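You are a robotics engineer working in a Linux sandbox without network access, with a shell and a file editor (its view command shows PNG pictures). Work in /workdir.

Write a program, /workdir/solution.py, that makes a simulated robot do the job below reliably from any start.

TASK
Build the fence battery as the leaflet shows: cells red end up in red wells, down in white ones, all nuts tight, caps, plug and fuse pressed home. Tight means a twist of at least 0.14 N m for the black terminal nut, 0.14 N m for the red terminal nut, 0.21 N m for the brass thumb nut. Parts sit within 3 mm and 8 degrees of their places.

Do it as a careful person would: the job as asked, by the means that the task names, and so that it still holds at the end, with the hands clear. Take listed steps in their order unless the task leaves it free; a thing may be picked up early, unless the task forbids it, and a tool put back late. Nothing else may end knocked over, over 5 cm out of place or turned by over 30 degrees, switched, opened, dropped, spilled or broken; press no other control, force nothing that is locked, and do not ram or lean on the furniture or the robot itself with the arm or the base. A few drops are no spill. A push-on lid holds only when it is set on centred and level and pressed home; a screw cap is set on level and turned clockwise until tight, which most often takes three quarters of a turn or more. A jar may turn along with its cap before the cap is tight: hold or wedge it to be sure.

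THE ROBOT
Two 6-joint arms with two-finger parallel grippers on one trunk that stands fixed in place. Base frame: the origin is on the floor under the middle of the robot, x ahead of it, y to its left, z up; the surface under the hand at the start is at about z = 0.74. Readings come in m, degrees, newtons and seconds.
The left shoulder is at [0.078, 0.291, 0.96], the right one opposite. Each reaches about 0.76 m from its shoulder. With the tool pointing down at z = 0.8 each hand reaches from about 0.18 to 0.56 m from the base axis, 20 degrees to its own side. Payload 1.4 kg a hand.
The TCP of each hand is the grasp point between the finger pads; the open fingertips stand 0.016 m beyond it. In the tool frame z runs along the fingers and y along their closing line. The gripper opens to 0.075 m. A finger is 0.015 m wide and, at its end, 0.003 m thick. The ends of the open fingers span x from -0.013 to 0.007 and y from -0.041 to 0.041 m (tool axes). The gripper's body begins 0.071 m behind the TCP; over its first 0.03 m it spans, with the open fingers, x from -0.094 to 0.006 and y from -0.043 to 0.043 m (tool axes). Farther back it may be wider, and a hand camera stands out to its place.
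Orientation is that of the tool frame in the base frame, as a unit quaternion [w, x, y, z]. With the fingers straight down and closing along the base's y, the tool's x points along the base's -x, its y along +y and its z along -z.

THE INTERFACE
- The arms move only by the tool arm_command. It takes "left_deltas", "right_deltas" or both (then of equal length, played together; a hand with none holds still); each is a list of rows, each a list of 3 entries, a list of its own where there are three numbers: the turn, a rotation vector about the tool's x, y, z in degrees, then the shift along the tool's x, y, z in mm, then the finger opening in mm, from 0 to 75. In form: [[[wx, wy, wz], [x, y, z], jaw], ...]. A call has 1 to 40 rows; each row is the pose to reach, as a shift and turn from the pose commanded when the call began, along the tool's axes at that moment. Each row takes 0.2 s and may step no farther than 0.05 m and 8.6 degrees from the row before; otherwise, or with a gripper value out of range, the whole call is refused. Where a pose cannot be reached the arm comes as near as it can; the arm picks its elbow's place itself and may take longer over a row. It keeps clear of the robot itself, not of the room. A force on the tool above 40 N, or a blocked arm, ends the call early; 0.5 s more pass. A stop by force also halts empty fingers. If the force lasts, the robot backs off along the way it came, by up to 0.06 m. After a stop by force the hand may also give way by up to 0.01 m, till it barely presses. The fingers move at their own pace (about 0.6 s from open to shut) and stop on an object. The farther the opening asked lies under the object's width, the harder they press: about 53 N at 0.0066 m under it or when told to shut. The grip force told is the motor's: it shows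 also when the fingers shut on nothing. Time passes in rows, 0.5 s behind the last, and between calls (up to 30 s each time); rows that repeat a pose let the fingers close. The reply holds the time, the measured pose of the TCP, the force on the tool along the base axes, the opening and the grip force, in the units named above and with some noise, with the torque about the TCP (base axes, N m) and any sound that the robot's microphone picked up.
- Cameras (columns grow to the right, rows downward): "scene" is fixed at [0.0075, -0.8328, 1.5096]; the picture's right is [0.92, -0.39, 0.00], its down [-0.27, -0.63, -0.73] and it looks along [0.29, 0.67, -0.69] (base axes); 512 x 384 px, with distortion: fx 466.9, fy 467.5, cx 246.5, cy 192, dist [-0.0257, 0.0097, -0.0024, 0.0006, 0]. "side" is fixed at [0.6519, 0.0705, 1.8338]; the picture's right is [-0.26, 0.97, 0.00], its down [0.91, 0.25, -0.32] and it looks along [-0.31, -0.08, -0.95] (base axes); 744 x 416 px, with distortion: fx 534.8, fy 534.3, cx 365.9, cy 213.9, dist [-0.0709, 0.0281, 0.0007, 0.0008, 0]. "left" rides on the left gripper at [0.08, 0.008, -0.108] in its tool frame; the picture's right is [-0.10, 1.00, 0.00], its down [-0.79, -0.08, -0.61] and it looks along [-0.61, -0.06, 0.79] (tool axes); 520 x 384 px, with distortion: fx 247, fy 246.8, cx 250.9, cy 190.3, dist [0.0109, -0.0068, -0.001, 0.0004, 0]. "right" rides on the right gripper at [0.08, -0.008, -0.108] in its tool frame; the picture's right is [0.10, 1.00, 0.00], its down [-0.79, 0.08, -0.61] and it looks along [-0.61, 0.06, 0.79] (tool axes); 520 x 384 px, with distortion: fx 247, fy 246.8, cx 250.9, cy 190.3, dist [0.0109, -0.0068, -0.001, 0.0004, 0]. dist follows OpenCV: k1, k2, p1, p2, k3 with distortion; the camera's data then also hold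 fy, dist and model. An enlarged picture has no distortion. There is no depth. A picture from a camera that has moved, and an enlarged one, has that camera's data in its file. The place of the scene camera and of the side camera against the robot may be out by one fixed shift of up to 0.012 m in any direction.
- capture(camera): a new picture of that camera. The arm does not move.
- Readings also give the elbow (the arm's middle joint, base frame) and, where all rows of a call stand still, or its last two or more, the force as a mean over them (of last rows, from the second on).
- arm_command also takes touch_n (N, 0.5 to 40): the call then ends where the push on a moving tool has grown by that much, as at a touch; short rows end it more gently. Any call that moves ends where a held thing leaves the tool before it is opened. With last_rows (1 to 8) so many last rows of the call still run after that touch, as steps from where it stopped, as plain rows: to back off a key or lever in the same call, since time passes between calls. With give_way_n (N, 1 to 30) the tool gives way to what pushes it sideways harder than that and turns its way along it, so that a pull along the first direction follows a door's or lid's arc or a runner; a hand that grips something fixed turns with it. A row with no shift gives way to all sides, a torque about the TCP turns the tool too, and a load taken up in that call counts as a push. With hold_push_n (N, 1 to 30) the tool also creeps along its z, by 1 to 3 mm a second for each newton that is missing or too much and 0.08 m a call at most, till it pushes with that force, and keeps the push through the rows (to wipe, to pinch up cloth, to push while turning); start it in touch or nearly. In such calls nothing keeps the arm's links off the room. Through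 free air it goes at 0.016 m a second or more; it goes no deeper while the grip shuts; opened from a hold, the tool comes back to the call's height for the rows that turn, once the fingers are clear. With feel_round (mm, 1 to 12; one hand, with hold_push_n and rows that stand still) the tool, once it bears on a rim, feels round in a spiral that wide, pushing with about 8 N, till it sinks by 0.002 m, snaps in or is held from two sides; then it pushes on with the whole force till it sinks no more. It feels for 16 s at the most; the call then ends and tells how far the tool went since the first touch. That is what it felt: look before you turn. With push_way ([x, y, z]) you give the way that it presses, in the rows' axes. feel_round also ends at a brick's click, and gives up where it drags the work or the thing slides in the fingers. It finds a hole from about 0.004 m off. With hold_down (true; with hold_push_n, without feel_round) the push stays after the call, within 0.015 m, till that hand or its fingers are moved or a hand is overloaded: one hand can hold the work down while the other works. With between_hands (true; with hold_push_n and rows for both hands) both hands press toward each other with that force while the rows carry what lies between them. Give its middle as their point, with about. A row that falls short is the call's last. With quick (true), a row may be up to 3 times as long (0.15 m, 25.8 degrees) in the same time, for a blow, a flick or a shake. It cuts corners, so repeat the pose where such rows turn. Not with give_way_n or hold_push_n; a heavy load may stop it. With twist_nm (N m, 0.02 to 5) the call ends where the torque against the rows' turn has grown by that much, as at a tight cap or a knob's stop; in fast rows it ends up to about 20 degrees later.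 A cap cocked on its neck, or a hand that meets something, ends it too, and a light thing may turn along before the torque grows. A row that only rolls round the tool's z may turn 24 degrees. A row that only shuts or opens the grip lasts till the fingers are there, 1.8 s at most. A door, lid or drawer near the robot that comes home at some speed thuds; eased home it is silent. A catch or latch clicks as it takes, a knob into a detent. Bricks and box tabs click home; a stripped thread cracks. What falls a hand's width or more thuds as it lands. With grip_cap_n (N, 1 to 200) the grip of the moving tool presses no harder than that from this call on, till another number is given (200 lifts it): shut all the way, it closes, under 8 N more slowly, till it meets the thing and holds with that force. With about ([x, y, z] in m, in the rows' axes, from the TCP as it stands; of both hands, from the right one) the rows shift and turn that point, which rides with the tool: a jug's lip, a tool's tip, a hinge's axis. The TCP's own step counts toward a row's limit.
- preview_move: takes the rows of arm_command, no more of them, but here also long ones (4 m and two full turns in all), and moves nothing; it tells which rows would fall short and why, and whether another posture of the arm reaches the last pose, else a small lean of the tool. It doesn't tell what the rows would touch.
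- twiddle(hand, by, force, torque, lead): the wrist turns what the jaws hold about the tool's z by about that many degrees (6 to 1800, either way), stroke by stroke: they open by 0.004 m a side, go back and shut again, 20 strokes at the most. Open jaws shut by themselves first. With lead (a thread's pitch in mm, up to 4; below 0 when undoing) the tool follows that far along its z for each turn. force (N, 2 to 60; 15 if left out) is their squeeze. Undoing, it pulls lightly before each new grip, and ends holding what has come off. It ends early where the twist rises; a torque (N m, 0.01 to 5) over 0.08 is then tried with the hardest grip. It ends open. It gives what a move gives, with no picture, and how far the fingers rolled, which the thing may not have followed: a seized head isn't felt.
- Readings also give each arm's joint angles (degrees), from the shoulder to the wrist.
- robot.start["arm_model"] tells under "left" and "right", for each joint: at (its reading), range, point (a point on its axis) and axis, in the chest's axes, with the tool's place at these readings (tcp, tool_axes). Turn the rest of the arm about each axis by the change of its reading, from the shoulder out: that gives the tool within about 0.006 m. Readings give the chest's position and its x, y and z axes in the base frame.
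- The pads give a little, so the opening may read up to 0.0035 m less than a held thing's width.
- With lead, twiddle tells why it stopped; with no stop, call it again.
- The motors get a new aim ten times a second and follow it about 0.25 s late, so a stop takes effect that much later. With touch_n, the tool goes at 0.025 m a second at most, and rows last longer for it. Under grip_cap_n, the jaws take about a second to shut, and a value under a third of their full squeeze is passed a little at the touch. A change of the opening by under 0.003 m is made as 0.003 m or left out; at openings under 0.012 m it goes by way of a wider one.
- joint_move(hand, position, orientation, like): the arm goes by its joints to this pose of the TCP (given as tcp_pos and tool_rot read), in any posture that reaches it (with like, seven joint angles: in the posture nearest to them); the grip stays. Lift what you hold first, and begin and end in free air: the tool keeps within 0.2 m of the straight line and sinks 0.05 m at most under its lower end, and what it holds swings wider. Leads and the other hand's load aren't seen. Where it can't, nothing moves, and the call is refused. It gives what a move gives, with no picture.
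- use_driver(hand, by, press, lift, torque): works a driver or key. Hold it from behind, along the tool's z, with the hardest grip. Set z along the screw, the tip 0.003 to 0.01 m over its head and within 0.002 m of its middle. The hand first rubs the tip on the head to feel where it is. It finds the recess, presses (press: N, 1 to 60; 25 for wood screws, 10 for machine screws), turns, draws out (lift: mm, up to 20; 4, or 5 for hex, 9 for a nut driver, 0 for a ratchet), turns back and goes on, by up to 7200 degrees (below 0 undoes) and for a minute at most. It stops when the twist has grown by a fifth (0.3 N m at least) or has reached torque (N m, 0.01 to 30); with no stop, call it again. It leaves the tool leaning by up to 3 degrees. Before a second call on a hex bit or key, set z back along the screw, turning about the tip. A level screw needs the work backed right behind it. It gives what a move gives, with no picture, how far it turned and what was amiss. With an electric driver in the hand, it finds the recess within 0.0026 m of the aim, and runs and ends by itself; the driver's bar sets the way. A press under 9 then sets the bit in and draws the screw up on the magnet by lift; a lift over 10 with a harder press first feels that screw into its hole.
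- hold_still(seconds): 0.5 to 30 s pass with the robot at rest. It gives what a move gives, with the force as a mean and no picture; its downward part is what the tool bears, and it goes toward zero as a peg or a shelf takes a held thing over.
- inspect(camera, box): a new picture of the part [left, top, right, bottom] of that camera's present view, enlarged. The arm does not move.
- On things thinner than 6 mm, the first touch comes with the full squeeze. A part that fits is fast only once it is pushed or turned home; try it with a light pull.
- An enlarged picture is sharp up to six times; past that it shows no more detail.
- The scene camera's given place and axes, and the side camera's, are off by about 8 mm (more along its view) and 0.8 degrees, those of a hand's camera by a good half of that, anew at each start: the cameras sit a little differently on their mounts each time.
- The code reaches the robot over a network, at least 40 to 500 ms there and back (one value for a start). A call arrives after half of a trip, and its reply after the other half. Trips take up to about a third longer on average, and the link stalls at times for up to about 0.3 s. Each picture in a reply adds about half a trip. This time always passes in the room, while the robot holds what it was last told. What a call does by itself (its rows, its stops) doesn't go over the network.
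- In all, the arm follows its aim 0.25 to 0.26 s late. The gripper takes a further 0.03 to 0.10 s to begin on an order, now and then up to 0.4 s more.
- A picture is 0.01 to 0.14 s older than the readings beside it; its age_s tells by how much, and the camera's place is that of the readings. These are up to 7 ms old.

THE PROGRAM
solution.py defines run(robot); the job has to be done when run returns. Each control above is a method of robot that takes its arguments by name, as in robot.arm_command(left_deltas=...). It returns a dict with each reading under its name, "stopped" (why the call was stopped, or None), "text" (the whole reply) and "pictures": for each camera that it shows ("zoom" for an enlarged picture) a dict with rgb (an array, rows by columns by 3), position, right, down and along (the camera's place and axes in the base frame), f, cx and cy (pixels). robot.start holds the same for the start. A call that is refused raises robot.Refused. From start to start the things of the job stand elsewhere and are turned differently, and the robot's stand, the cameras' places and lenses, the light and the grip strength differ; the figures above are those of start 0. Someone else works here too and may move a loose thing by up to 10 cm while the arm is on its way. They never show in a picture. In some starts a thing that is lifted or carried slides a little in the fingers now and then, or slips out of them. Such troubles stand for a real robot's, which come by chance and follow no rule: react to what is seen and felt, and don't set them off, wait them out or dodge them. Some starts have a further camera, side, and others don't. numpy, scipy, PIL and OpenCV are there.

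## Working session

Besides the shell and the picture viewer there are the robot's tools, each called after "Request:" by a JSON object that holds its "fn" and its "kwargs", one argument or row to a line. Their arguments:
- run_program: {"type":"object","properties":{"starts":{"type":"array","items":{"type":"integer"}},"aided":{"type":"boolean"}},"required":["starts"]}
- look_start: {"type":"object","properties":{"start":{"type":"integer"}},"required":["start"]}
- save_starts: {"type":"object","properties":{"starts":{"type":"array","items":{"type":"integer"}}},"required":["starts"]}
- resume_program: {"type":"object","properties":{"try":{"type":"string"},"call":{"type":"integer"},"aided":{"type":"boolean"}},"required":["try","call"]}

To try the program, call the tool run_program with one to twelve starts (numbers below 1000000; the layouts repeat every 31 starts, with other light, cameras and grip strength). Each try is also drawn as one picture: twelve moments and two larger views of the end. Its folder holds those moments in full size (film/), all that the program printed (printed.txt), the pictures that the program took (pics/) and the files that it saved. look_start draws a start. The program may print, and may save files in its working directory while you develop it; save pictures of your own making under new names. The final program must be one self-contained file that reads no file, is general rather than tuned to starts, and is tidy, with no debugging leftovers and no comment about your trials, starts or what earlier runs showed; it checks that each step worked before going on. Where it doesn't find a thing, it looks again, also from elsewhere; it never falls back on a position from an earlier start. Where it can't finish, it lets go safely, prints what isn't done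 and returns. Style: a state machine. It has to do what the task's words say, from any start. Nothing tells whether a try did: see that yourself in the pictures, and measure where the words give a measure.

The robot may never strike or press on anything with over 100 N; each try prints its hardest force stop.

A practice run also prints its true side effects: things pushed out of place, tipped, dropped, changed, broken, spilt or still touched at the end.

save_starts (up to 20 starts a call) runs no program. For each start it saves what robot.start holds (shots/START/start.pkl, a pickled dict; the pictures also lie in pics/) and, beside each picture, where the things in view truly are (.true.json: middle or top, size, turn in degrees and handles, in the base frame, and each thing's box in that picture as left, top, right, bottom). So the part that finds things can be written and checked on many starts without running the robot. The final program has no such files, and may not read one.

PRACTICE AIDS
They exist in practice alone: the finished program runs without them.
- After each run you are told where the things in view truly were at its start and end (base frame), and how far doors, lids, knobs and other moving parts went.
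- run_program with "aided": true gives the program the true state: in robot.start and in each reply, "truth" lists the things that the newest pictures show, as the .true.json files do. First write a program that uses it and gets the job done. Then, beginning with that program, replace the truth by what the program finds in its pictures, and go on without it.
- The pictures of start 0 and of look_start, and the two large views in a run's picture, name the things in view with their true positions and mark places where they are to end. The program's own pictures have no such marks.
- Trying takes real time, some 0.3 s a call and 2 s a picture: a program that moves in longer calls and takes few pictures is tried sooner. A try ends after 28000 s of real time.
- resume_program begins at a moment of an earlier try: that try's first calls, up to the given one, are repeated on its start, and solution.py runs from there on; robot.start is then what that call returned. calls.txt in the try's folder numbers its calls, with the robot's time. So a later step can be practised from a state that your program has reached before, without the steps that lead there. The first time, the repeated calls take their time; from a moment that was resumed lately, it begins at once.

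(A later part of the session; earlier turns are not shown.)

```bash
cd /workdir && cat src/a_geom.py src/b_models.py
```

```text
from contextlib import suppress
from copy import copy
from itertools import product

import cv2
import numpy as np
from numpy.linalg import inv, norm
from scipy.spatial import ConvexHull
from scipy.spatial.transform import Rotation

MM = 1e-3
DEG = np.pi / 180
UP = np.array([0., 0., 1.])
CROSS = np.array([np.cross(np.eye(3), axis).ravel() for axis in np.eye(3)])
DOWNWARD = np.diag([-1., 1., -1.])
TABLE_Z = 0.740
TRAY_Z = 0.749


class Trouble(Exception):
    """A step did not work."""


# ---------------------------------------------------------------- rigid motions

def skew(v):
    v = np.asarray(v, float)
    return (v @ CROSS).reshape(v.shape + (3,))


def turn(v):
    """Rotation matrices of rotation vectors."""
    k = skew(v)
    angle = np.sqrt((k * k).sum((-1, -2), keepdims=True) / 2) + 1e-12
    return np.eye(3) + np.sin(angle) / angle * k + (1 - np.cos(angle)) / angle ** 2 * k @ k


def about(axis, angle):
    """Rotation matrices about x, y or z (0, 1 or 2)."""
    return turn(np.multiply.outer(angle, np.eye(3)[axis]))


def rotvec(rot):
    return Rotation.from_matrix(rot).as_rotvec()


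def frame(pos=(0, 0, 0), rot=np.eye(3)):
    m = np.zeros(np.broadcast_shapes(np.shape(pos)[:-1], rot.shape[:-2]) + (4, 4))
    m[..., :3, :3], m[..., :3, 3], m[..., 3, 3] = rot, pos, 1
    return m


def level(pos, yaw=0.):
    return frame(pos, about(2, yaw))


def apply(m, points):
    """Points given in the frame m, or in each of several frames, in outer coordinates."""
    points = np.asarray(points)
    if m.ndim == 2:
        return (points.reshape(-1, 3) @ m[:3, :3].T + m[:3, 3]).reshape(points.shape)
    turned = (m[..., :3, :3].reshape(-1, 3) @ points.reshape(-1, 3).T).reshape(m.shape[:-2] + (3, -1))
    return (turned + m[..., :3, 3:]).swapaxes(-1, -2)


def screw(x):
    return frame(x[:3], turn(x[3:]))


def gap(a, b):
    """Shift and turn from frame a to frame b, along the outer axes."""
    return np.concatenate([b[..., :3, 3] - a[..., :3, 3], rotvec(b[..., :3, :3] @ a[..., :3, :3].swapaxes(-1, -2))], -1)


def moved(m, x):
    """Frame m shifted (and, with six numbers, turned about its origin) along the outer axes."""
    x = np.asarray(x, float)
    return frame(m[..., :3, 3] + x[..., :3], turn(x[..., 3:]) @ m[..., :3, :3] if x.shape[-1] > 3 else m[..., :3, :3])


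def raised(m, height):
    return moved(m, np.multiply.outer(height, UP))


def yaw_of(m):
    return np.arctan2(m[..., 1, 0], m[..., 0, 0])


def lean_of(m):
    return np.arccos(np.clip(m[2, 2], -1, 1))


def wrap(angle, period=2 * np.pi):
    return (angle + period / 2) % period - period / 2


def unit(v):
    return v / (norm(v, axis=-1, keepdims=True) + 1e-12)


def pointing(yaw, tilt):
    """Tool axes: fingers down, tilted ahead along the heading yaw, closing line level."""
    return about(2, yaw) @ about(1, -tilt) @ DOWNWARD


# ---------------------------------------------------------------- solids and ray casting

COLOURS = dict(
    yellow=(225, 195, 50), red=(200, 50, 45), white=(215, 210, 205), black=(55, 52, 52),
    steel=(160, 155, 155), blue=(55, 105, 180), brass=(190, 135, 35), copper=(190, 105, 50),
    green=(40, 170, 75), orange=(240, 125, 35), wood=(235, 180, 120), table=(115, 135, 100),
    glass=(195, 200, 205), finger=(45, 45, 47))
GLOSSY = ['brass', 'copper']
LOOKS = dict(
    blue=lambda r, g, b: (b > 1.25 * r) & (b > 1.05 * g),
    red=lambda r, g, b: (r > 1.4 * g) & (g < 1.25 * b + 12),
    orange=lambda r, g, b: (r > 1.35 * g) & (g > 1.25 * b),
    green=lambda r, g, b: (g > 1.6 * r) & (g > 1.15 * b),
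    black=lambda r, g, b: (g < 125) & (np.maximum(r, g) - b < .45 * g + 14) & (b < 1.2 * r + 10),
    white=lambda r, g, b: (b > .68 * r) & (b > .86 * g) & (r > .94 * g) & (g > 70),
    brass=lambda r, g, b: ((b < .6 * g) & (r > g) & (r < 2.1 * g)) | (g > 235),
    copper=lambda r, g, b: ((r > 1.25 * g) & (g > 1.1 * b)) | (r > 245),
    steel=lambda r, g, b: (r < 1.35 * b + 10) & (b < 1.2 * r + 5),
    table=lambda r, g, b: (g > .93 * r) & (g > 1.05 * b))


class Prism:
    """An upright cylinder (size: radius), cone (top: upper radius) or box (size: two half widths), in mm.

    edges names the outlines that show in pictures: top, bottom, sides, hole."""

    def __init__(self, size, z0, z1, colour, at=(0, 0), hole=0, edges='ts', top=None):
        self.size, self.hole, self.at = (np.array(v, float) * MM for v in (size, hole, at))
        self.round = self.size.ndim == 0
        self.z0, self.z1, self.colour, self.edges = z0 * MM, z1 * MM, colour, edges
        self.top = self.size if top is None else np.array(top * MM)
        self.taper = 0. if top is None else (top - size) / (z1 - z0)

    @staticmethod
    def _between(start, way, low, high):
        way = np.where(np.abs(way) < 1e-9, 1e-9, way)
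        a, b = (low - start) / way, (high - start) / way
        return np.minimum(a, b), np.maximum(a, b)

    def _walls(self, eye, rays, size, taper=0.):
        q = eye[:2] - self.at
        if size.ndim:
            a, b = self._between(q, rays[:, :2], -size, size)
            return a.max(1), b.min(1)
        radius, growth = size + taper * (eye[2] - self.z0), taper * rays[:, 2]
        a, b = (rays[:, :2] ** 2).sum(1) - growth ** 2 + 1e-12, rays[:, :2] @ q - radius * growth
        disc = b * b - a * (q @ q - radius ** 2)
        root = np.sqrt(np.maximum(disc, 0))
        enter = np.where((a < 0) & (growth < 0), -np.inf, (-b - root) / a)
        return np.where(disc > 0, enter, np.inf), np.where((a < 0) & (growth > 0), np.inf, (root - b) / a)

    def hit(self, eye, rays):
        """Where the rays enter and leave, and how bright the face is that they meet."""
        a, b = self._walls(eye, rays, self.size, self.taper)
        za, zb = self._between(eye[2], rays[:, 2], self.z0, self.z1)
        enter, shade = np.maximum(a, za), np.where((za > a) | (self.taper < -.9 and self.z1 - self.z0 > 1.5 * MM), 1., .75)
        if self.hole.any():
            h0, h1 = self._walls(eye, rays, self.hole)
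            inside = (h0 <= enter) & (enter < h1)
            enter, shade = np.where(inside, h1, enter), np.where(inside, .45, shade)
        return enter, np.minimum(b, zb), shade

    def _loop(self, size, z, step):
        if not size.ndim:
            a = np.linspace(0, 2 * np.pi, max(12, int(2 * np.pi * size / step)), endpoint=False)
            ring = self.at + size * np.c_[np.cos(a), np.sin(a)]
            return [(np.c_[ring, np.full(len(a), z)], np.c_[-np.sin(a), np.cos(a), 0 * a])]
        c = self.at + size * np.array([[1, 1], [-1, 1], [-1, -1], [1, -1], [1, 1]])
        return [segment([*p, z], [*q, z], step) for p, q in zip(c, c[1:])]

    def outline(self, eye, step):
        parts = []
        for key, size, z in (('t', self.top, self.z1), ('b', self.size, self.z0), ('h', self.hole, self.z1)):
            if key in self.edges:
                parts += self._loop(size, z, step)
        if 's' in self.edges:
            q, radius, ways = eye[:2] - self.at, self.size + self.taper * (eye[2] - self.z0), []
            if not self.round:
                ways = np.array([[1, 1], [-1, 1], [-1, -1], [1, -1]])
            elif norm(q) > 1.1 * abs(radius):
                a = np.arctan2(q[1], q[0]) + np.array([1, -1]) * np.arccos(radius / norm(q))
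                ways = np.c_[np.cos(a), np.sin(a)]
            parts += [segment([*self.at + self.size * w, self.z0], [*self.at + self.top * w, self.z1], step) for w in ways]
        return parts

    def corners(self):
        a = np.arange(16) * np.pi / 8
        ways = np.c_[np.cos(a), np.sin(a)] if self.round else np.array([[1, 1], [-1, 1], [-1, -1], [1, -1]])
        return np.vstack([np.c_[self.at + size * ways, np.full(len(ways), z)] for size, z in ((self.size, self.z0), (self.top, self.z1))])


class Hull:
    """The convex solid round some corners (mm), with the lines of it that show in pictures."""

    def __init__(self, corners, colour, lines=()):
        self.points = np.array(corners) * MM
        self.planes = np.unique(ConvexHull(self.points).equations.round(7), axis=0)
        self.colour, self.lines = colour, np.array(lines, float) * MM

    def hit(self, eye, rays):
        slope = rays @ self.planes[:, :3].T
        slope = np.where(np.abs(slope) < 1e-9, 1e-9, slope)
        t = -(self.planes[:, :3] @ eye + self.planes[:, 3]) / slope
        return np.where(slope < 0, t, -np.inf).max(1), np.where(slope > 0, t, np.inf).min(1), np.ones(len(rays))

    def outline(self, eye, step):
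        return [segment(a, b, step) for a, b in self.lines]

    def corners(self):
        return self.points


def segment(a, b, step):
    a, b = np.array(a), np.array(b)
    n = max(1, int(norm(b - a) / step))
    return a + np.outer((np.arange(n) + .5) / n, b - a), np.tile(unit(b - a), (n, 1))


class Shape:
    """Solids that make up one rigid thing."""

    def __init__(self, *solids):
        self.solids = solids
        self.pieces = [solid.corners() for solid in solids]
        self.corners = np.vstack(self.pieces)
        self.middle = (self.corners.min(0) + self.corners.max(0)) / 2
        self.radius = norm(self.corners - self.middle, axis=1).max()

    def around(self, pose, margin):
        """Points round the thing at this pose, with a margin to all sides."""
        return (apply(pose, self.corners)[:, None] + circle(margin, 4)).reshape(-1, 3)


def cast(scene, eye, rays):
    """Distance, plain colour and name of the colour of what the rays meet first in a list of (pose, shape)."""
    depth, colour, paint = np.full(len(rays), np.inf), np.full((len(rays), 3), 110.), np.full(len(rays), '', object)
    for pose, shape in scene:
        start, ways = apply(inv(pose), eye), rays @ pose[:3, :3]
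        ahead = shape.middle - start
        near = np.flatnonzero((ways @ ahead) ** 2 > ahead @ ahead - shape.radius ** 2)
        for solid in shape.solids if len(near) else ():
            enter, leave, shade = solid.hit(start, ways[near])
            first = (enter < leave) & (enter > 0) & (enter < depth[near])
            depth[near[first]], paint[near[first]] = enter[first], solid.colour
            colour[near[first]] = np.outer(shade[first], COLOURS[solid.colour])
    return depth, colour, paint


def heights(scene, points):
    """The height of a scene at the spots of these points."""
    eye = points.mean(0) + 30 * UP
    rays = unit(points - eye)
    return eye[2] + cast(scene, eye, rays)[0] * rays[:, 2]


def circle(radius, count):
    angles = np.arange(count) * 2 * np.pi / count
    return radius * np.c_[np.cos(angles), np.sin(angles), 0 * angles]


class Relief:
    """The height of a scene at each spot, with the things made wider by each of several margins."""

    MARGINS = np.array([0, 1.5, 3, 5, 8, 12]) * MM
    CORNER, CELLS = np.array([-.1, -.8]), (1600, 1000)

    def __init__(self, scene):
        self.maps = np.zeros((len(self.MARGINS),) + self.CELLS, np.int16)
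        pieces = [apply(pose, piece) for pose, shape in scene for piece in shape.pieces]
        for piece in sorted((p for p in pieces if p[:, 2].max() > TABLE_Z + MM), key=lambda p: p[:, 2].max()):
            outline = cv2.convexHull(np.int32((piece[:, :2] - self.CORNER) / MM * 16))
            top = round((piece[:, 2].max() - TABLE_Z) / MM)
            for heights, margin in zip(self.maps, self.MARGINS):
                cv2.fillConvexPoly(heights, outline, top, shift=4)
                if margin:
                    cv2.polylines(heights, [outline], True, top, int(2 * margin / MM), shift=4)

    def room(self, points):
        """For each set of points the widest margin that they all keep; below zero if one lies inside a thing."""
        cell = np.clip(np.rint((points[..., :2] - self.CORNER) / MM).astype(int), 0, np.array(self.CELLS[::-1]) - 1)
        kept = (self.maps[:, cell[..., 1], cell[..., 0]] < (points[..., 2] - TABLE_Z) / MM).all(-1).sum(0)
        return np.r_[-MM, self.MARGINS][kept]


# ---------------------------------------------------------------- the things (mm)

WELLS = [((x, y), colour) for x in (50, 2) for y, colour in ((76, 'red'), (28, 'white'), (-28, 'red'), (-76, 'white'))]
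POSTS = [(26, 52), (26, -52)]
TERMINALS = dict(black=(-62, 98.2), red=(-62, -98.2))
SOCKET, FUSE_SLOT = (-62, -34.1), (-62, 34.1)

HOLDER = Shape(
    Prism((85, 135), 0, 5, 'steel', edges='t'), Prism((52, 105), 5, 13.2, 'black', (26, 0), edges='t'),
    Prism((21.9, 124.5), 5, 48.2, 'yellow', (-62, 0)), Prism(12.5, 48, 62.2, 'steel', SOCKET, hole=8.1, edges='th'),
    Prism((5.9, 15.4), 48.8, 63, 'black', FUSE_SLOT, edges='tsb'),
    *(Prism(20.9, 13.2, 34, colour, at, hole=16.1, edges='tsbh') for at, colour in WELLS),
    *(Prism((5.9, 5.9), 13.2, 91, 'black', at) for at in POSTS), *(Prism(4, 91, 130.3, 'steel', at) for at in POSTS),
    *(solid for colour, at in TERMINALS.items() for solid in (
        Prism(15.9, 48, 51.1, colour, at, edges='t'), Prism(9, 51, 54, 'brass', at, edges='t'),
        Prism(2.9, 54, 67.5, 'brass', at, edges=''))))
TABLE = (np.eye(4), Shape(Prism((3000, 3000), 700, TABLE_Z / MM, 'table', edges='')))
SHELF_EDGE = np.array([.135, 0, .86])
STAND = Shape(Prism((105, 400), 700, 925, 'black', (20, 0), edges=''))
BOARD = [[(x + z * .42, y, z) for x in (0, 3) for y in (212, -212) for z in (low, low + 50)] for low in range(0, 300, 50)]
LEAFLET = Shape(Hull(BOARD[0], 'white', [(BOARD[0][0], BOARD[0][2]), BOARD[0][:2], BOARD[0][2:4]]),
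                *(Hull(slab, 'white') for slab in BOARD[1:]), Prism((100, 212), 0, 300, 'white', (226, 0), edges=''))
WOOD = (np.eye(4), Shape(Prism((3000, 3000), 700, TRAY_Z / MM, 'wood', edges='')))


def tray(half_width, *fittings):
    return Shape(Prism((166, half_width), 0, 9, 'wood', edges='tb'), *fittings)


ROW = (93, 31, -31, -93)
LEFT_TRAY = tray(136.5, *(Prism(21.3, 9, 22.5, 'wood', (x, y), hole=17.5, edges='tsh') for x in (55.5, 120.2) for y in ROW),
                 Prism(12.9, 9, 22.3, 'wood', (-30, -93), hole=8.7, edges='tsh'), Prism((6, 16), 9, 22.3, 'wood', (-30, -31), edges=''),
                 *(Prism(2.2, 9, 14, 'wood', (-30, y), edges='') for y in ROW[:2]))
RIGHT_TRAY = tray(135, *(Prism((41, 3.5), 9, 17, 'wood', (115, y), edges='') for y in (75, -75)),
                  *(Prism(4, 9, 18, 'wood', (19.5, y), edges='') for y in (60, -60)),
                  *(Prism(3, 9, 15, 'wood', (-62, y), edges='') for y in ROW))


class Kind:
    """A kind of part, standing as it is fitted, with its foot at the origin.

    widths: its width between the fingers, for a round grip one number, else one for each quarter turn of the hand.
    holds: the heights above its foot to which the fingertips may come down, the best first.
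    sides: how many ways round it fits; 0 for any.
    lies: if it can fall over, how far from its foot it is then gripped.
    props: further ways in which it may come to rest on the tray's fittings, as a lean and a height.
    perch: how high its rests hold it over the tray."""

    def __init__(self, name, shape, widths, holds, sides=0, weight=0., lies=0, props=(), perch=0.):
        self.name, self.shape, self.widths, self.holds = name, shape, widths, np.array(holds) * MM
        self.sides, self.weight, self.height = sides, weight, shape.corners[:, 2].max()
        self.skin = np.vstack([shape.corners] + [p for solid in shape.solids for p, _ in solid.outline(UP, 6 * MM)])
        turns = np.arange(0, 360 / sides, 10) * DEG if sides else [0.]
        self.standing = [level(perch * MM * UP, yaw) for yaw in turns]
        self.waist = lies * MM
        self.fallen = self.leaning(90) if lies else []
        self.propped = [pose for lean, lift in props for pose in self.leaning(lean, lift)]

    def leaning(self, lean, lift=0):
        """The poses, in all directions, in which it leans that far with its middle over the origin."""
        pose = frame(rot=about(1, lean * DEG)) @ frame(-self.shape.middle)
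        pose = raised(pose, lift * MM - apply(pose, self.shape.corners)[:, 2].min())
        return list(level([0, 0, 0], np.arange(0, 360, 15) * DEG) @ pose)


def lathe(colour, *profile, hole=0):
    """The solids of a turned part, from pairs of radius and height."""
    return [Prism(r0, z0, z1, colour, hole=hole, top=r1, edges='tsb' if z0 == profile[0][1] else 'ts')
            for (r0, z0), (r1, z1) in zip(profile, profile[1:])]


def cell(name, low, high, split, disc):
    return Kind(name, Shape(Prism(16, .9, split, low, edges='sb'), *lathe(high, (16, split), (16, 68.5), (15, 69.5)),
                            Prism(disc, 0, 70, 'steel', edges='t')), 32, (50, 55, 59), weight=1.4, lies=45,
                props=[(15, 0), (35, 0), (55, 0), (76, 0), (104, 0), (90, 12)])


def terminal_nut(colour):
    return Kind(colour + ' terminal nut', Shape(*lathe(colour, (13.5, .4), (13.5, 14.5), (12.55, 19.1), (8.9, 21.25))),
                27, (1.5, 5), lies=9)


CORNER = [(37.25, 28, 0), (36.5, 31.6, 0), (34.5, 34.5, 0), (31.6, 36.5, 0), (28, 37.25, 0)]
SHEET = np.array([np.vstack(apply(level(z * UP, np.arange(4) * np.pi / 2), CORNER)) for z in (0, 2)])
SHEET_EDGES = np.stack([SHEET, np.roll(SHEET, 1, 1)], 2).reshape(-1, 2, 3)

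CELL_UP = cell('cell, red end up', 'blue', 'red', 57.9, 6.9)
CELL_DOWN = cell('cell, red end down', 'red', 'blue', 11.2, 13.9)
PLATE = Kind('link plate', Shape(Hull(np.vstack(SHEET), 'copper', SHEET_EDGES), Prism(13.05, 2, 16, 'black', hole=(6.25, 6.25), edges='tsbh')),
             26, (2.5, 4.5), 4, 1.2)
THUMB_NUT = Kind('brass thumb nut', Shape(*lathe('brass', (13.35, 0), (14, .55), (14, 13.42), (13.44, 14), hole=4.8)), 28, (1.5, 4), weight=.6, lies=7)
GUARD = Kind('guard', Shape(Prism((44, 100), 0, 4, 'glass', edges='t'), Prism((26, 7.5), 4, 24, 'black', edges='tsb'),
                            *(Prism(4.9, 0, 4.1, 'wood', (0, y), edges='t') for y in (52, -52))), (16, 52), (6,), 2, 1., perch=7)
CAP = Kind('white cap', Shape(*lathe('white', (9, 0), (9, 14.8), (6, 17.9))), 18, (2, 4), lies=9)
BLACK_NUT, RED_NUT = terminal_nut('black'), terminal_nut('red')
FUSE = Kind('fuse', Shape(Prism((3.95, 14.4), 12, 32.7, 'orange', edges='tsb'), *(Prism((.4, 3.8), 0, 12, 'glass', (0, y), edges='sb') for y in (6.7, -6.7))),
            (28.8, 8), (15, 18), 2, lies=22)
PLUG = Kind('plug', Shape(*lathe('brass', (6.8, 0), (8, 1.4), (8, 12.5)), *lathe('black', (12, 12.5), (12, 23.9)),
                          *lathe('green', (11, 23.9), (9.95, 28.7), (7.05, 33.3), (2, 34.6))), 24, (14, 16), lies=18)
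LEFT_KINDS, RIGHT_KINDS = (CELL_UP, CELL_DOWN, RED_NUT, BLACK_NUT, PLUG, FUSE), (GUARD, PLATE, THUMB_NUT, CAP)


class Part:
    """One loose part: where it is known to be, or how it sits in a hand."""

    def __init__(self, kind, pose=None):
        self.kind, self.pose, self.in_hand, self.fitted, self.last_seen = kind, pose, None, False, None

    @property
    def middle(self):
        return apply(self.pose, self.kind.shape.middle)


def fingers(opening, rim=0.):
    """The two fingers as their camera sees them, in the tool's frame; rim makes them that much thicker."""
    solids = []
    for side in (1, -1):
        def section(near, far, z_near, z_far, inner, outer, far_inner, far_outer):
            return [(x, side * (opening / 2 + y), z) for x, z, ys in
                    ((near + rim, z_near, (inner - rim, outer + rim)), (far - rim, z_far, (far_inner - rim, far_outer + rim))) for y in ys]
        tip = section(7, -5, 13 + 2 * rim, 13 + 2 * rim, -.4, 2.8, -.4, 2.8)
        knee = section(7, -28.3, -13, -13, .8, 7.5, .8, 7.5)
        root = section(7, -49, -58, -36, 3.3, 26.2, 1.8, 7.5)
        solids += [Hull(tip + knee, 'finger', [(tip[1], knee[1]), (tip[2], knee[2]), (tip[0], tip[1])]),
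                   Hull(knee + root, 'finger', [(knee[1], root[1]), (knee[2], root[2])])]
    return solids


def gripper_shadow(opening):
    """A shape that covers all that the gripper hides from its camera."""
    roots = [Prism((52, 26), -200, -52, 'finger', (-42, side * (opening / 2 + 24)), edges='') for side in (1, -1)]
    return Shape(*fingers(opening, 1.2), *roots, Prism((55, 50), -200, -62, 'finger', (-45, 0), edges=''))


def hand_points(opening):
    """Points on the skin of the gripper, its motor and its camera, in the tool's frame."""
    points = []
    for z in (16, 12, 7, 2, -4, -10, -16, -23, -30, -37, -44, -51, -57, -64):
        far = np.interp(-z, [-16, 36, 48, 57], [-5, -51, -70, -94])
        thick = np.interp(-z, [-16, 13, 57], [3, 7.5, 26])
        for x in np.linspace(far, 7, int((7 - far) / 7) + 2):
            outer = min(thick, 3 + .75 * (x - far) + max(0, -z - 30) * .6)
            across = np.linspace(0, outer, int(outer / 7) + 2) if x in (far, 7) else (0, outer)
            points += [(x, side * (opening / 2 + y), z) for y in across for side in (1, -1)]
    points += [(x, y, -63 if abs(y) < opening / 2 else -68) for x in np.linspace(-94, 8, 15) for y in np.linspace(-44, 44, 13)]
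    points += [(x, y, -90) for x in (-94, 8) for y in np.linspace(-44, 44, 13)]
    points += [(x, y, z) for x, z in ((68, -112), (80, -100), (92, -100), (106, -112), (106, -128)) for y in np.linspace(-23, 23, 7)]
    points += [(x, y, -116) for x in np.arange(-10, 70, 7) for y in (-10, 0, 10)]
    points += [(-44 + r * np.cos(a), r * np.sin(a), z) for r, z in ((32, -130), (42, -170), (55, -210)) for a in np.arange(20) * np.pi / 10]
    return np.array(points) * MM
```

```bash
cd /workdir && cat src/c_vision.py src/e_find.py
```

```text
# ---------------------------------------------------------------- pictures

CHROMA = 2.5


def tones(rgb):
    """Colours on a scale on which hue counts for more than light and shade do."""
    logs = np.log(rgb + 35)
    return (CHROMA * logs - (CHROMA - 1) * logs.mean(-1, keepdims=True)) / 2


class View:
    """A picture without distortion and the pose of the camera that took it."""

    def __init__(self, picture):
        self.rgb, self.f = picture['rgb'], picture['f']
        self.centre = np.array([picture['cx'], picture['cy']])
        if 'dist' in picture:
            lens = np.array([[self.f, 0, picture['cx']], [0, picture['fy'], picture['cy']], [0, 0, 1]])
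            plain = np.array([[self.f, 0, picture['cx']], [0, self.f, picture['cy']], [0, 0, 1]])
            self.rgb = cv2.undistort(self.rgb, lens, np.array(picture['dist'], float), None, plain)
        axes = np.c_[picture['right'], picture['down'], picture['along']]
        self.read = frame(picture['position'], Rotation.from_matrix(axes).as_matrix())
        self.pose = self.read
        self.smooth = cv2.GaussianBlur(self.rgb.astype(np.float32), (0, 0), .8)
        self.tones, self.riders = tones(self.smooth), []

    def pixels(self, points):
        q = apply(inv(self.pose), points)
        return self.centre + self.f * q[..., :2] / np.maximum(q[..., 2:], MM)

    def rays(self, uv):
        uv = np.reshape(uv, (-1, 2))
        return unit(np.c_[(uv - self.centre) / self.f, np.ones(len(uv))] @ self.pose[:3, :3].T)

    def ground(self, uv, z):
        """The points at height z that these pixels show."""
        rays, eye = self.rays(uv), self.pose[:3, 3]
        return eye + rays * ((z - eye[2]) / np.minimum(rays[:, 2:], -.05))

    @staticmethod
    def sample(image, uv):
        uv = uv.astype(np.float32)
        return cv2.remap(image, uv[..., 0], uv[..., 1], cv2.INTER_LINEAR, borderMode=cv2.BORDER_REPLICATE)

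    def inside(self, uv, rim=3):
        u, v, (rows, columns) = uv[..., 0], uv[..., 1], self.rgb.shape[:2]
        return (u > rim) & (v > rim) & (u < columns - 1 - rim) & (v < rows - 1 - rim)

    def without(self, things):
        """A copy in which nothing is known of the pixels that these things cover."""
        cover, blank = np.zeros(self.rgb.shape[:2], np.uint8), copy(self)
        for pose, shape in things:
            for piece in shape.pieces:
                cv2.fillConvexPoly(cover, cv2.convexHull(np.int32(self.pixels(apply(pose, piece)).clip(-5000, 5000))), 1)
        blank.smooth, blank.tones = (np.where(cover[..., None], np.float32('nan'), image) for image in (self.smooth, self.tones))
        return blank

    def carried(self):
        """The shapes that ride with the camera: the fingers and what they hold."""
        return [(self.pose @ pose, shape) for pose, shape in self.riders]


class Edges:
    """Points on the outline of a thing that a view should show, with the colour step across each."""

    def __init__(self, view, pose, shape, others, step):
        eye = view.pose[:3, 3]
        parts = [part for solid in shape.solids for part in solid.outline(apply(inv(pose), eye), step)]
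        points, along = (np.concatenate(x) for x in zip(*parts))
        world = apply(pose, points)
        uv = view.pixels(world)
        keep = view.inside(uv) & ((world - eye) @ view.pose[:3, 2] > .02)
        points, along, world, uv = (x[keep] for x in (points, along, world, uv))
        normal = unit(view.pixels(apply(pose, points + along * 1e-4)) - uv)[:, ::-1] * [-1, 1]
        probes = np.vstack([uv + normal * side for side in (.3, -.3, 2.5, -2.5)])
        rays = view.rays(probes)
        own, rest = cast([(pose, shape)], eye, rays), cast(others + view.carried(), eye, rays)
        front = own[0] < rest[0] + 3 * MM
        depth, colour = np.where(front, own[0], rest[0]).reshape(4, -1), tones(np.where(front[:, None], own[1], rest[1]).reshape(4, -1, 3))
        far, change = norm(world - eye, axis=1), colour[0] - colour[1]
        keep = ((depth[:2].max(0) > far - 1.5 * MM) & (depth[:2].min(0) > far - 4 * MM)
                & (norm(change, axis=1) > np.maximum(.15, 2 * norm(colour[:2] - colour[2:], axis=2).max(0))))
        self.view, self.pose = view, pose
        glossy = np.isin(own[2], GLOSSY).reshape(4, -1)[:2].any(0)
        self.points, self.uv, self.normal, self.change, self.weight, self.glossy = (
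            x[keep] for x in (points, uv, normal, unit(change), np.minimum(1, norm(change, axis=1) / .5) ** 2, glossy))

    def __len__(self):
        return len(self.points)

    def peaks(self, reach):
        """Offsets across the outline at which the picture has such a step, and how clear each is."""
        offsets = np.arange(-reach - 2, reach + 2.1, .5)
        line = self.view.sample(self.view.tones, self.uv[:, None] + self.normal[:, None] * offsets[:, None])
        step = line[:, 4:] - line[:, :-4]
        step = np.maximum(np.einsum('pkc,pc->pk', step, self.change), .45 * norm(step, axis=2))
        a, m, b = step[:, :-2], step[:, 1:-1], step[:, 2:]
        peak = (m > a) & (m >= b) & (m > .025)
        place = offsets[3:-3] + peak * .25 * (a - b) / np.minimum(a + b - 2 * m, -1e-6)
        return place, peak * np.minimum(m / .15, 1) * np.minimum(m / (m.max(1, keepdims=True) + 1e-6) + .3, 1)

    def slopes(self):
        """Pixels across the outline for each unit of shift and turn of the thing."""
        return np.stack([((self.view.pixels(apply(self.pose @ screw(x), self.points)) - self.uv) * self.normal).sum(1)
                         for x in np.eye(6) * 1e-5], 1) / 1e-5

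    def scores(self, poses, across):
        """How well the outline fits, from 0 to the number of its points, with the thing at each of these poses."""
        total = []
        for some in np.array_split(poses, len(poses) // 4000 + 1):
            uv = self.view.pixels(apply(some, self.points)).swapaxes(0, 1)
            side = self.normal[:, None] * max(across, 1.5)
            change = self.view.sample(self.view.tones, uv + side) - self.view.sample(self.view.tones, uv - side)
            step = np.einsum('pkc,pc->pk', change, self.change)
            step[self.glossy] = np.maximum(step[self.glossy], .6 * norm(change[self.glossy], axis=2))
            total.append(self.weight @ (np.nan_to_num(np.clip(step / .2, -.4, 1), nan=.35) * self.view.inside(uv)))
        return np.concatenate(total) / self.weight.mean()


class Faces:
    """Points on the faces of a thing that a view should show, with their colours."""

    def __init__(self, view, pose, shape, others):
        eye, uv = view.pose[:3, 3], view.pixels(apply(pose, shape.corners))
        grid = np.stack(np.meshgrid(*np.linspace(uv.min(0), uv.max(0), 15)[1:-1].T), -1).reshape(-1, 2)
        rays = view.rays(grid)
        depth, _, paint = cast([(pose, shape)], eye, rays)
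        solid = np.isin(paint, list(LOOKS))
        keep = solid & view.inside(grid) & (depth < cast(others + view.carried(), eye, rays)[0] + MM)
        self.view, self.shown = view, keep.sum() / max(1, solid.sum())
        self.points, self.paint = apply(inv(pose), eye + rays[keep] * depth[keep, None]), paint[keep]

    def likeness(self, poses, most=200):
        """The share of the points that have their colour, with the thing at each of these poses."""
        product, total = np.ones(len(poses)), 0.
        for name in set(self.paint):
            points = self.points[self.paint == name]
            uv = self.view.pixels(apply(poses, points[::len(points) // most + 1]))
            rgb = np.moveaxis(self.view.sample(self.view.smooth, uv), -1, 0)
            share = np.where(np.isnan(rgb[0]), .5, LOOKS[name](*rgb)).mean(-1)
            product, total = product * (.03 + .97 * share) ** len(points) ** .5, total + len(points) ** .5
        return product ** (1 / total) if total else 0 * product


def search(views, guess, shape, others, reach, stride, step=2 * MM, axes=np.eye(3)):
    """The pose on a grid round a guess at which a thing's outline fits best, and how well (0 to 1).

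    reach gives the extent of the grid along three axes and as a turn about the last of them."""
    edges = [e for e in (Edges(v, guess, shape, others, step) for v in views) if len(e)]
    count = sum(map(len, edges))
    if count < 8:
        return guess, 0.
    strides = [stride] * 3 + [stride / shape.radius * 1.3]
    grid = np.stack(np.meshgrid(*(np.arange(-int(r / s), int(r / s) + 1) * s for r, s in zip(reach, strides))), -1).reshape(-1, 4)
    poses = moved(guess, np.c_[grid[:, :3] @ axes.T, np.outer(grid[:, 3], axes[:, 2])])
    score = sum(e.scores(poses, .7 * stride * e.view.f / norm(guess[:3, 3] - e.view.pose[:3, 3])) for e in edges) / count
    best = (score - .03 * ((grid / (np.array(reach) + 1e-9)) ** 2).sum(1)).argmax()
    return poses[best], score[best]


class Fit:
    """The pose near a guess at which a thing's outline meets the edges in one or more views.

    spread holds the expected error of the guess along and about the given axes, else the thing's own;
    within is how far from the outline the edges are sought."""

    FLAW, INDEPENDENT = .25 * MM, 60

    def __init__(self, views, guess, shape, others, spread, within, step=3 * MM, axes=None):
        self.pose, self.score, self.info, self.count = guess, 0., np.zeros((6, 6)), 0
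        scale = np.kron(np.eye(2), np.eye(3) if axes is None else guess[:3, :3].T @ axes) / spread
        prior, drift = scale @ scale.T, np.zeros(6)
        size = np.median([view.f / norm(apply(guess, shape.middle) - view.pose[:3, 3]) for view in views])
        first, last = max(6, within * size), max(3, 2 * self.FLAW * size)
        for reach in np.geomspace(first, last, 2 + round(np.log(first / last) / .6)).round():
            self.edges = [e for e in (Edges(v, self.pose, shape, others, step) for v in views) if len(e)]
            self.count = sum(map(len, self.edges))
            if self.count < 8:
                self.score = 0.
                return
            place, weight = (np.concatenate(x) for x in zip(*(e.peaks(reach) for e in self.edges)))
            slopes, x = np.concatenate([e.slopes() for e in self.edges]), np.zeros(6)
            flaw = (self.FLAW * norm(slopes[:, :3], axis=1)) ** 2
            share = 1 / (1 + self.count / self.INDEPENDENT)
            for blur in np.geomspace(reach * .6, max(.6, reach * .15), 8):
                w = weight * np.exp(-.5 * ((place - (slopes @ x)[:, None]) / blur) ** 2)
                total = w.sum(1)
                self.found = total / (total + .15)
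                weighted = slopes.T * self.found * share / (.3 * blur ** 2 + .1 + flaw)
                self.info = weighted @ slopes
                x = np.linalg.solve(self.info + prior, weighted @ ((w * place).sum(1) / (total + 1e-9)) - prior @ drift)
            self.pose = self.pose @ screw(x)
            drift = gap(np.eye(4), inv(guess) @ self.pose)
            self.score = float(self.found.mean())


def plainest(fits):
    """The first of some fits, unless it is wanting and a later one is clearly better."""
    first = next(fits)
    return first if first.score > .72 else max([first, *fits], key=lambda fit: fit.score + .07 * (fit is first))

# ---------------------------------------------------------------- finding things

def blobs(mask, least):
    """The pixel coordinates of each patch in a mask, the largest first."""
    count, labels, stats, _ = cv2.connectedComponentsWithStats(mask.astype(np.uint8))
    order = sorted(range(1, count), key=lambda k: -stats[k, cv2.CC_STAT_AREA])
    return [np.argwhere(labels == k)[:, ::-1].astype(float) for k in order if stats[k, cv2.CC_STAT_AREA] >= least]


def spot_holder(view, fitted=()):
    """The holder as this view shows it, found by its yellow rail with no guess; None if it isn't there."""
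    r, g, b = view.smooth.transpose(2, 0, 1)
    yellow = cv2.morphologyEx(((b < .5 * g) & (g > .66 * r) & (g < 1.1 * r) & (r > 60)).astype(np.uint8),
                              cv2.MORPH_CLOSE, np.ones((7, 7), np.uint8))
    found = []
    for patch in blobs(yellow, 300)[:3]:
        points = view.ground(patch, TABLE_Z + .035)
        corners = cv2.boxPoints(cv2.minAreaRect(points[:, :2].astype(np.float32)))
        long_side = max(corners[1] - corners[0], corners[2] - corners[1], key=norm)
        yaw = wrap(np.arctan2(long_side[1], long_side[0]) - np.pi / 2, np.pi)
        guess = level([*corners.mean(0), TABLE_Z], yaw) @ frame([.068, 0, 0])
        guess = search([view], guess, HOLDER, [TABLE] + [(guess @ p, s) for p, s in fitted], [.04, .04, 0, 9 * DEG], 4 * MM, 7 * MM)[0]
        found.append(Fit([view], guess, HOLDER, [(guess @ p, s) for p, s in fitted], [.03] * 3 + [.08] * 3, .02))
        if found[-1].score > .68:
            break
    best = max(found, key=lambda f: f.score, default=None)
    return best if best and best.score > (.5 if fitted else .6) and best.count > 300 else None


class Sighting:
    """A part of some kind as one view shows it near a guess.

    It is taken to be at the height of the guess, or if it is seated straight over or under it, unless it clearly is not."""

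    def __init__(self, view, kind, guess, others, reach=5 * MM, seated=False):
        shape, upright = kind.shape, lean_of(guess) < 45 * DEG
        turns, spin = .14 if kind.sides or not upright else 0, .06 if kind.sides else 1e-5
        plain, lean = (level(guess[:3, 3], yaw_of(guess)), .006) if upright else (guess, .1)
        likely, free = np.array([[0, 0, reach] if seated else [reach, reach, 0], [reach, reach, 4 * MM]])
        trials = [(plain, likely, lean), (plain, free, lean)]
        if upright and np.ptp(heights(others, apply(guess, kind.skin * (1 if kind.sides else .7))).clip(0)) > 2 * MM:
            trials.append((raised(guess, 2 * MM), free * [1, 1, 1.4], .05))
        fit = plainest(Fit([view], search([view], pose, shape, others, [*extent, turns], 1.1 * MM + reach / 20)[0], shape, others,
                           [*np.clip(extent, 1.2 * MM, 2 * MM), lean, lean, spin], 2 * MM, 1.5 * MM) for pose, extent, lean in trials)
        faces = Faces(view, fit.pose, shape, others)
        self.pose, self.middle = fit.pose, apply(fit.pose, shape.middle)
        outline, likeness = fit.score * min(1, faces.shown / .5), faces.likeness(fit.pose[None])[0]
        self.score, self.doubtful = outline * likeness, outline * likeness ** .5 < .27


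def agreed(sightings, known, doubted):
    """The best sighting of each place, the best first: better where other views agree, worse at doubted places."""
    groups = []
    for seen in sorted(sightings, key=lambda s: -s.score):
        group = next((g for g in groups if norm(g[0].middle - seen.middle) < .016), None)
        groups.append([seen]) if group is None else group.append(seen)
    best = [copy(g[0]) for g in groups]
    for seen, group in zip(best, groups):
        seen.score += .2 * sum(s.score for s in group[1:3])
        seen.score *= vacancy(known, seen.middle[None])[0] * .6 ** sum(norm(seen.middle - at) < .012 for at in doubted)
    return sorted(best, key=lambda s: -s.score)


def on_tray(trays, points):
    return np.any([(np.abs(apply(inv(pose), points)[..., :2]) < shape.solids[0].size + 6 * MM).all(-1) for pose, shape in trays], 0)


def grounded(trays, kind, pose):
    """The pose set down on the tray or the table, if it is nearly there."""
    floor = TRAY_Z if on_tray(trays, apply(pose, kind.shape.middle)) else TABLE_Z
    drop = floor - apply(pose, kind.shape.corners)[:, 2].min()
    return raised(pose, drop * (abs(drop) < 5 * MM and abs(np.sin(2 * lean_of(pose))) < .08))


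def vacancy(known, spots):
    """How likely a part is to be at each spot: less so where another thing is known to stand."""
    return np.where(heights(known, spots) > TABLE_Z + 2 * MM, .55, 1)


def candidates(view, kind, rests, trays, known, most):
    """The poses, with their scores, at which the view looks most like a part of this kind that rests in one of the given ways."""
    size, middle = np.array(view.rgb.shape[1::-1]), kind.height / 2
    stride = max(3, 2.5 * MM * view.f / norm(view.ground(size / 2, TRAY_Z)[0] - view.pose[:3, 3]))
    grid = np.stack(np.meshgrid(*(np.arange(stride, n, stride) for n in size)), -1).reshape(-1, 2)
    main = max(kind.shape.solids, key=lambda solid: solid.colour in LOOKS and np.ptp(solid.corners(), axis=0).prod())
    tint = LOOKS[main.colour](*np.moveaxis(view.smooth, -1, 0)).astype(np.float32)
    grid = grid[view.sample(cv2.blur(tint, (int(8 * stride),) * 2), grid[None])[0] > .08]
    found = []
    for backdrop, z in ((WOOD, TRAY_Z), (TABLE, TABLE_Z)) if len(grid) else ():
        spots, centre = (view.ground(uv, z + middle) - middle * UP for uv in (grid, size / 2))
        spots = spots[on_tray(trays, spots) == (backdrop is WOOD)]
        vacant = vacancy(known, spots) if len(spots) else None
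        for rest in rests if len(spots) else ():
            poses, sample = moved(rest, spots), moved(rest, centre[0])
            likeness = Faces(view, sample, kind.shape, []).likeness(poses, 5)
            like = np.flatnonzero(likeness > .45)
            edges = Edges(view, sample, kind.shape, [backdrop], kind.shape.radius / 5) if len(like) else ()
            if len(edges):
                score = edges.scores(poses[like], .7 * stride) / len(edges) * (likeness * vacant)[like]
                found += [(score[k], poses[like[k]]) for k in np.argsort(-score)[:60] if score[k] > .2]
    chosen = []
    for score, pose in sorted(found, key=lambda f: -f[0]):
        if len(chosen) < most and all(norm(apply(pose, kind.shape.middle) - apply(p, kind.shape.middle)) > .02 for _, p in chosen):
            chosen.append((score, pose))
    return chosen
```

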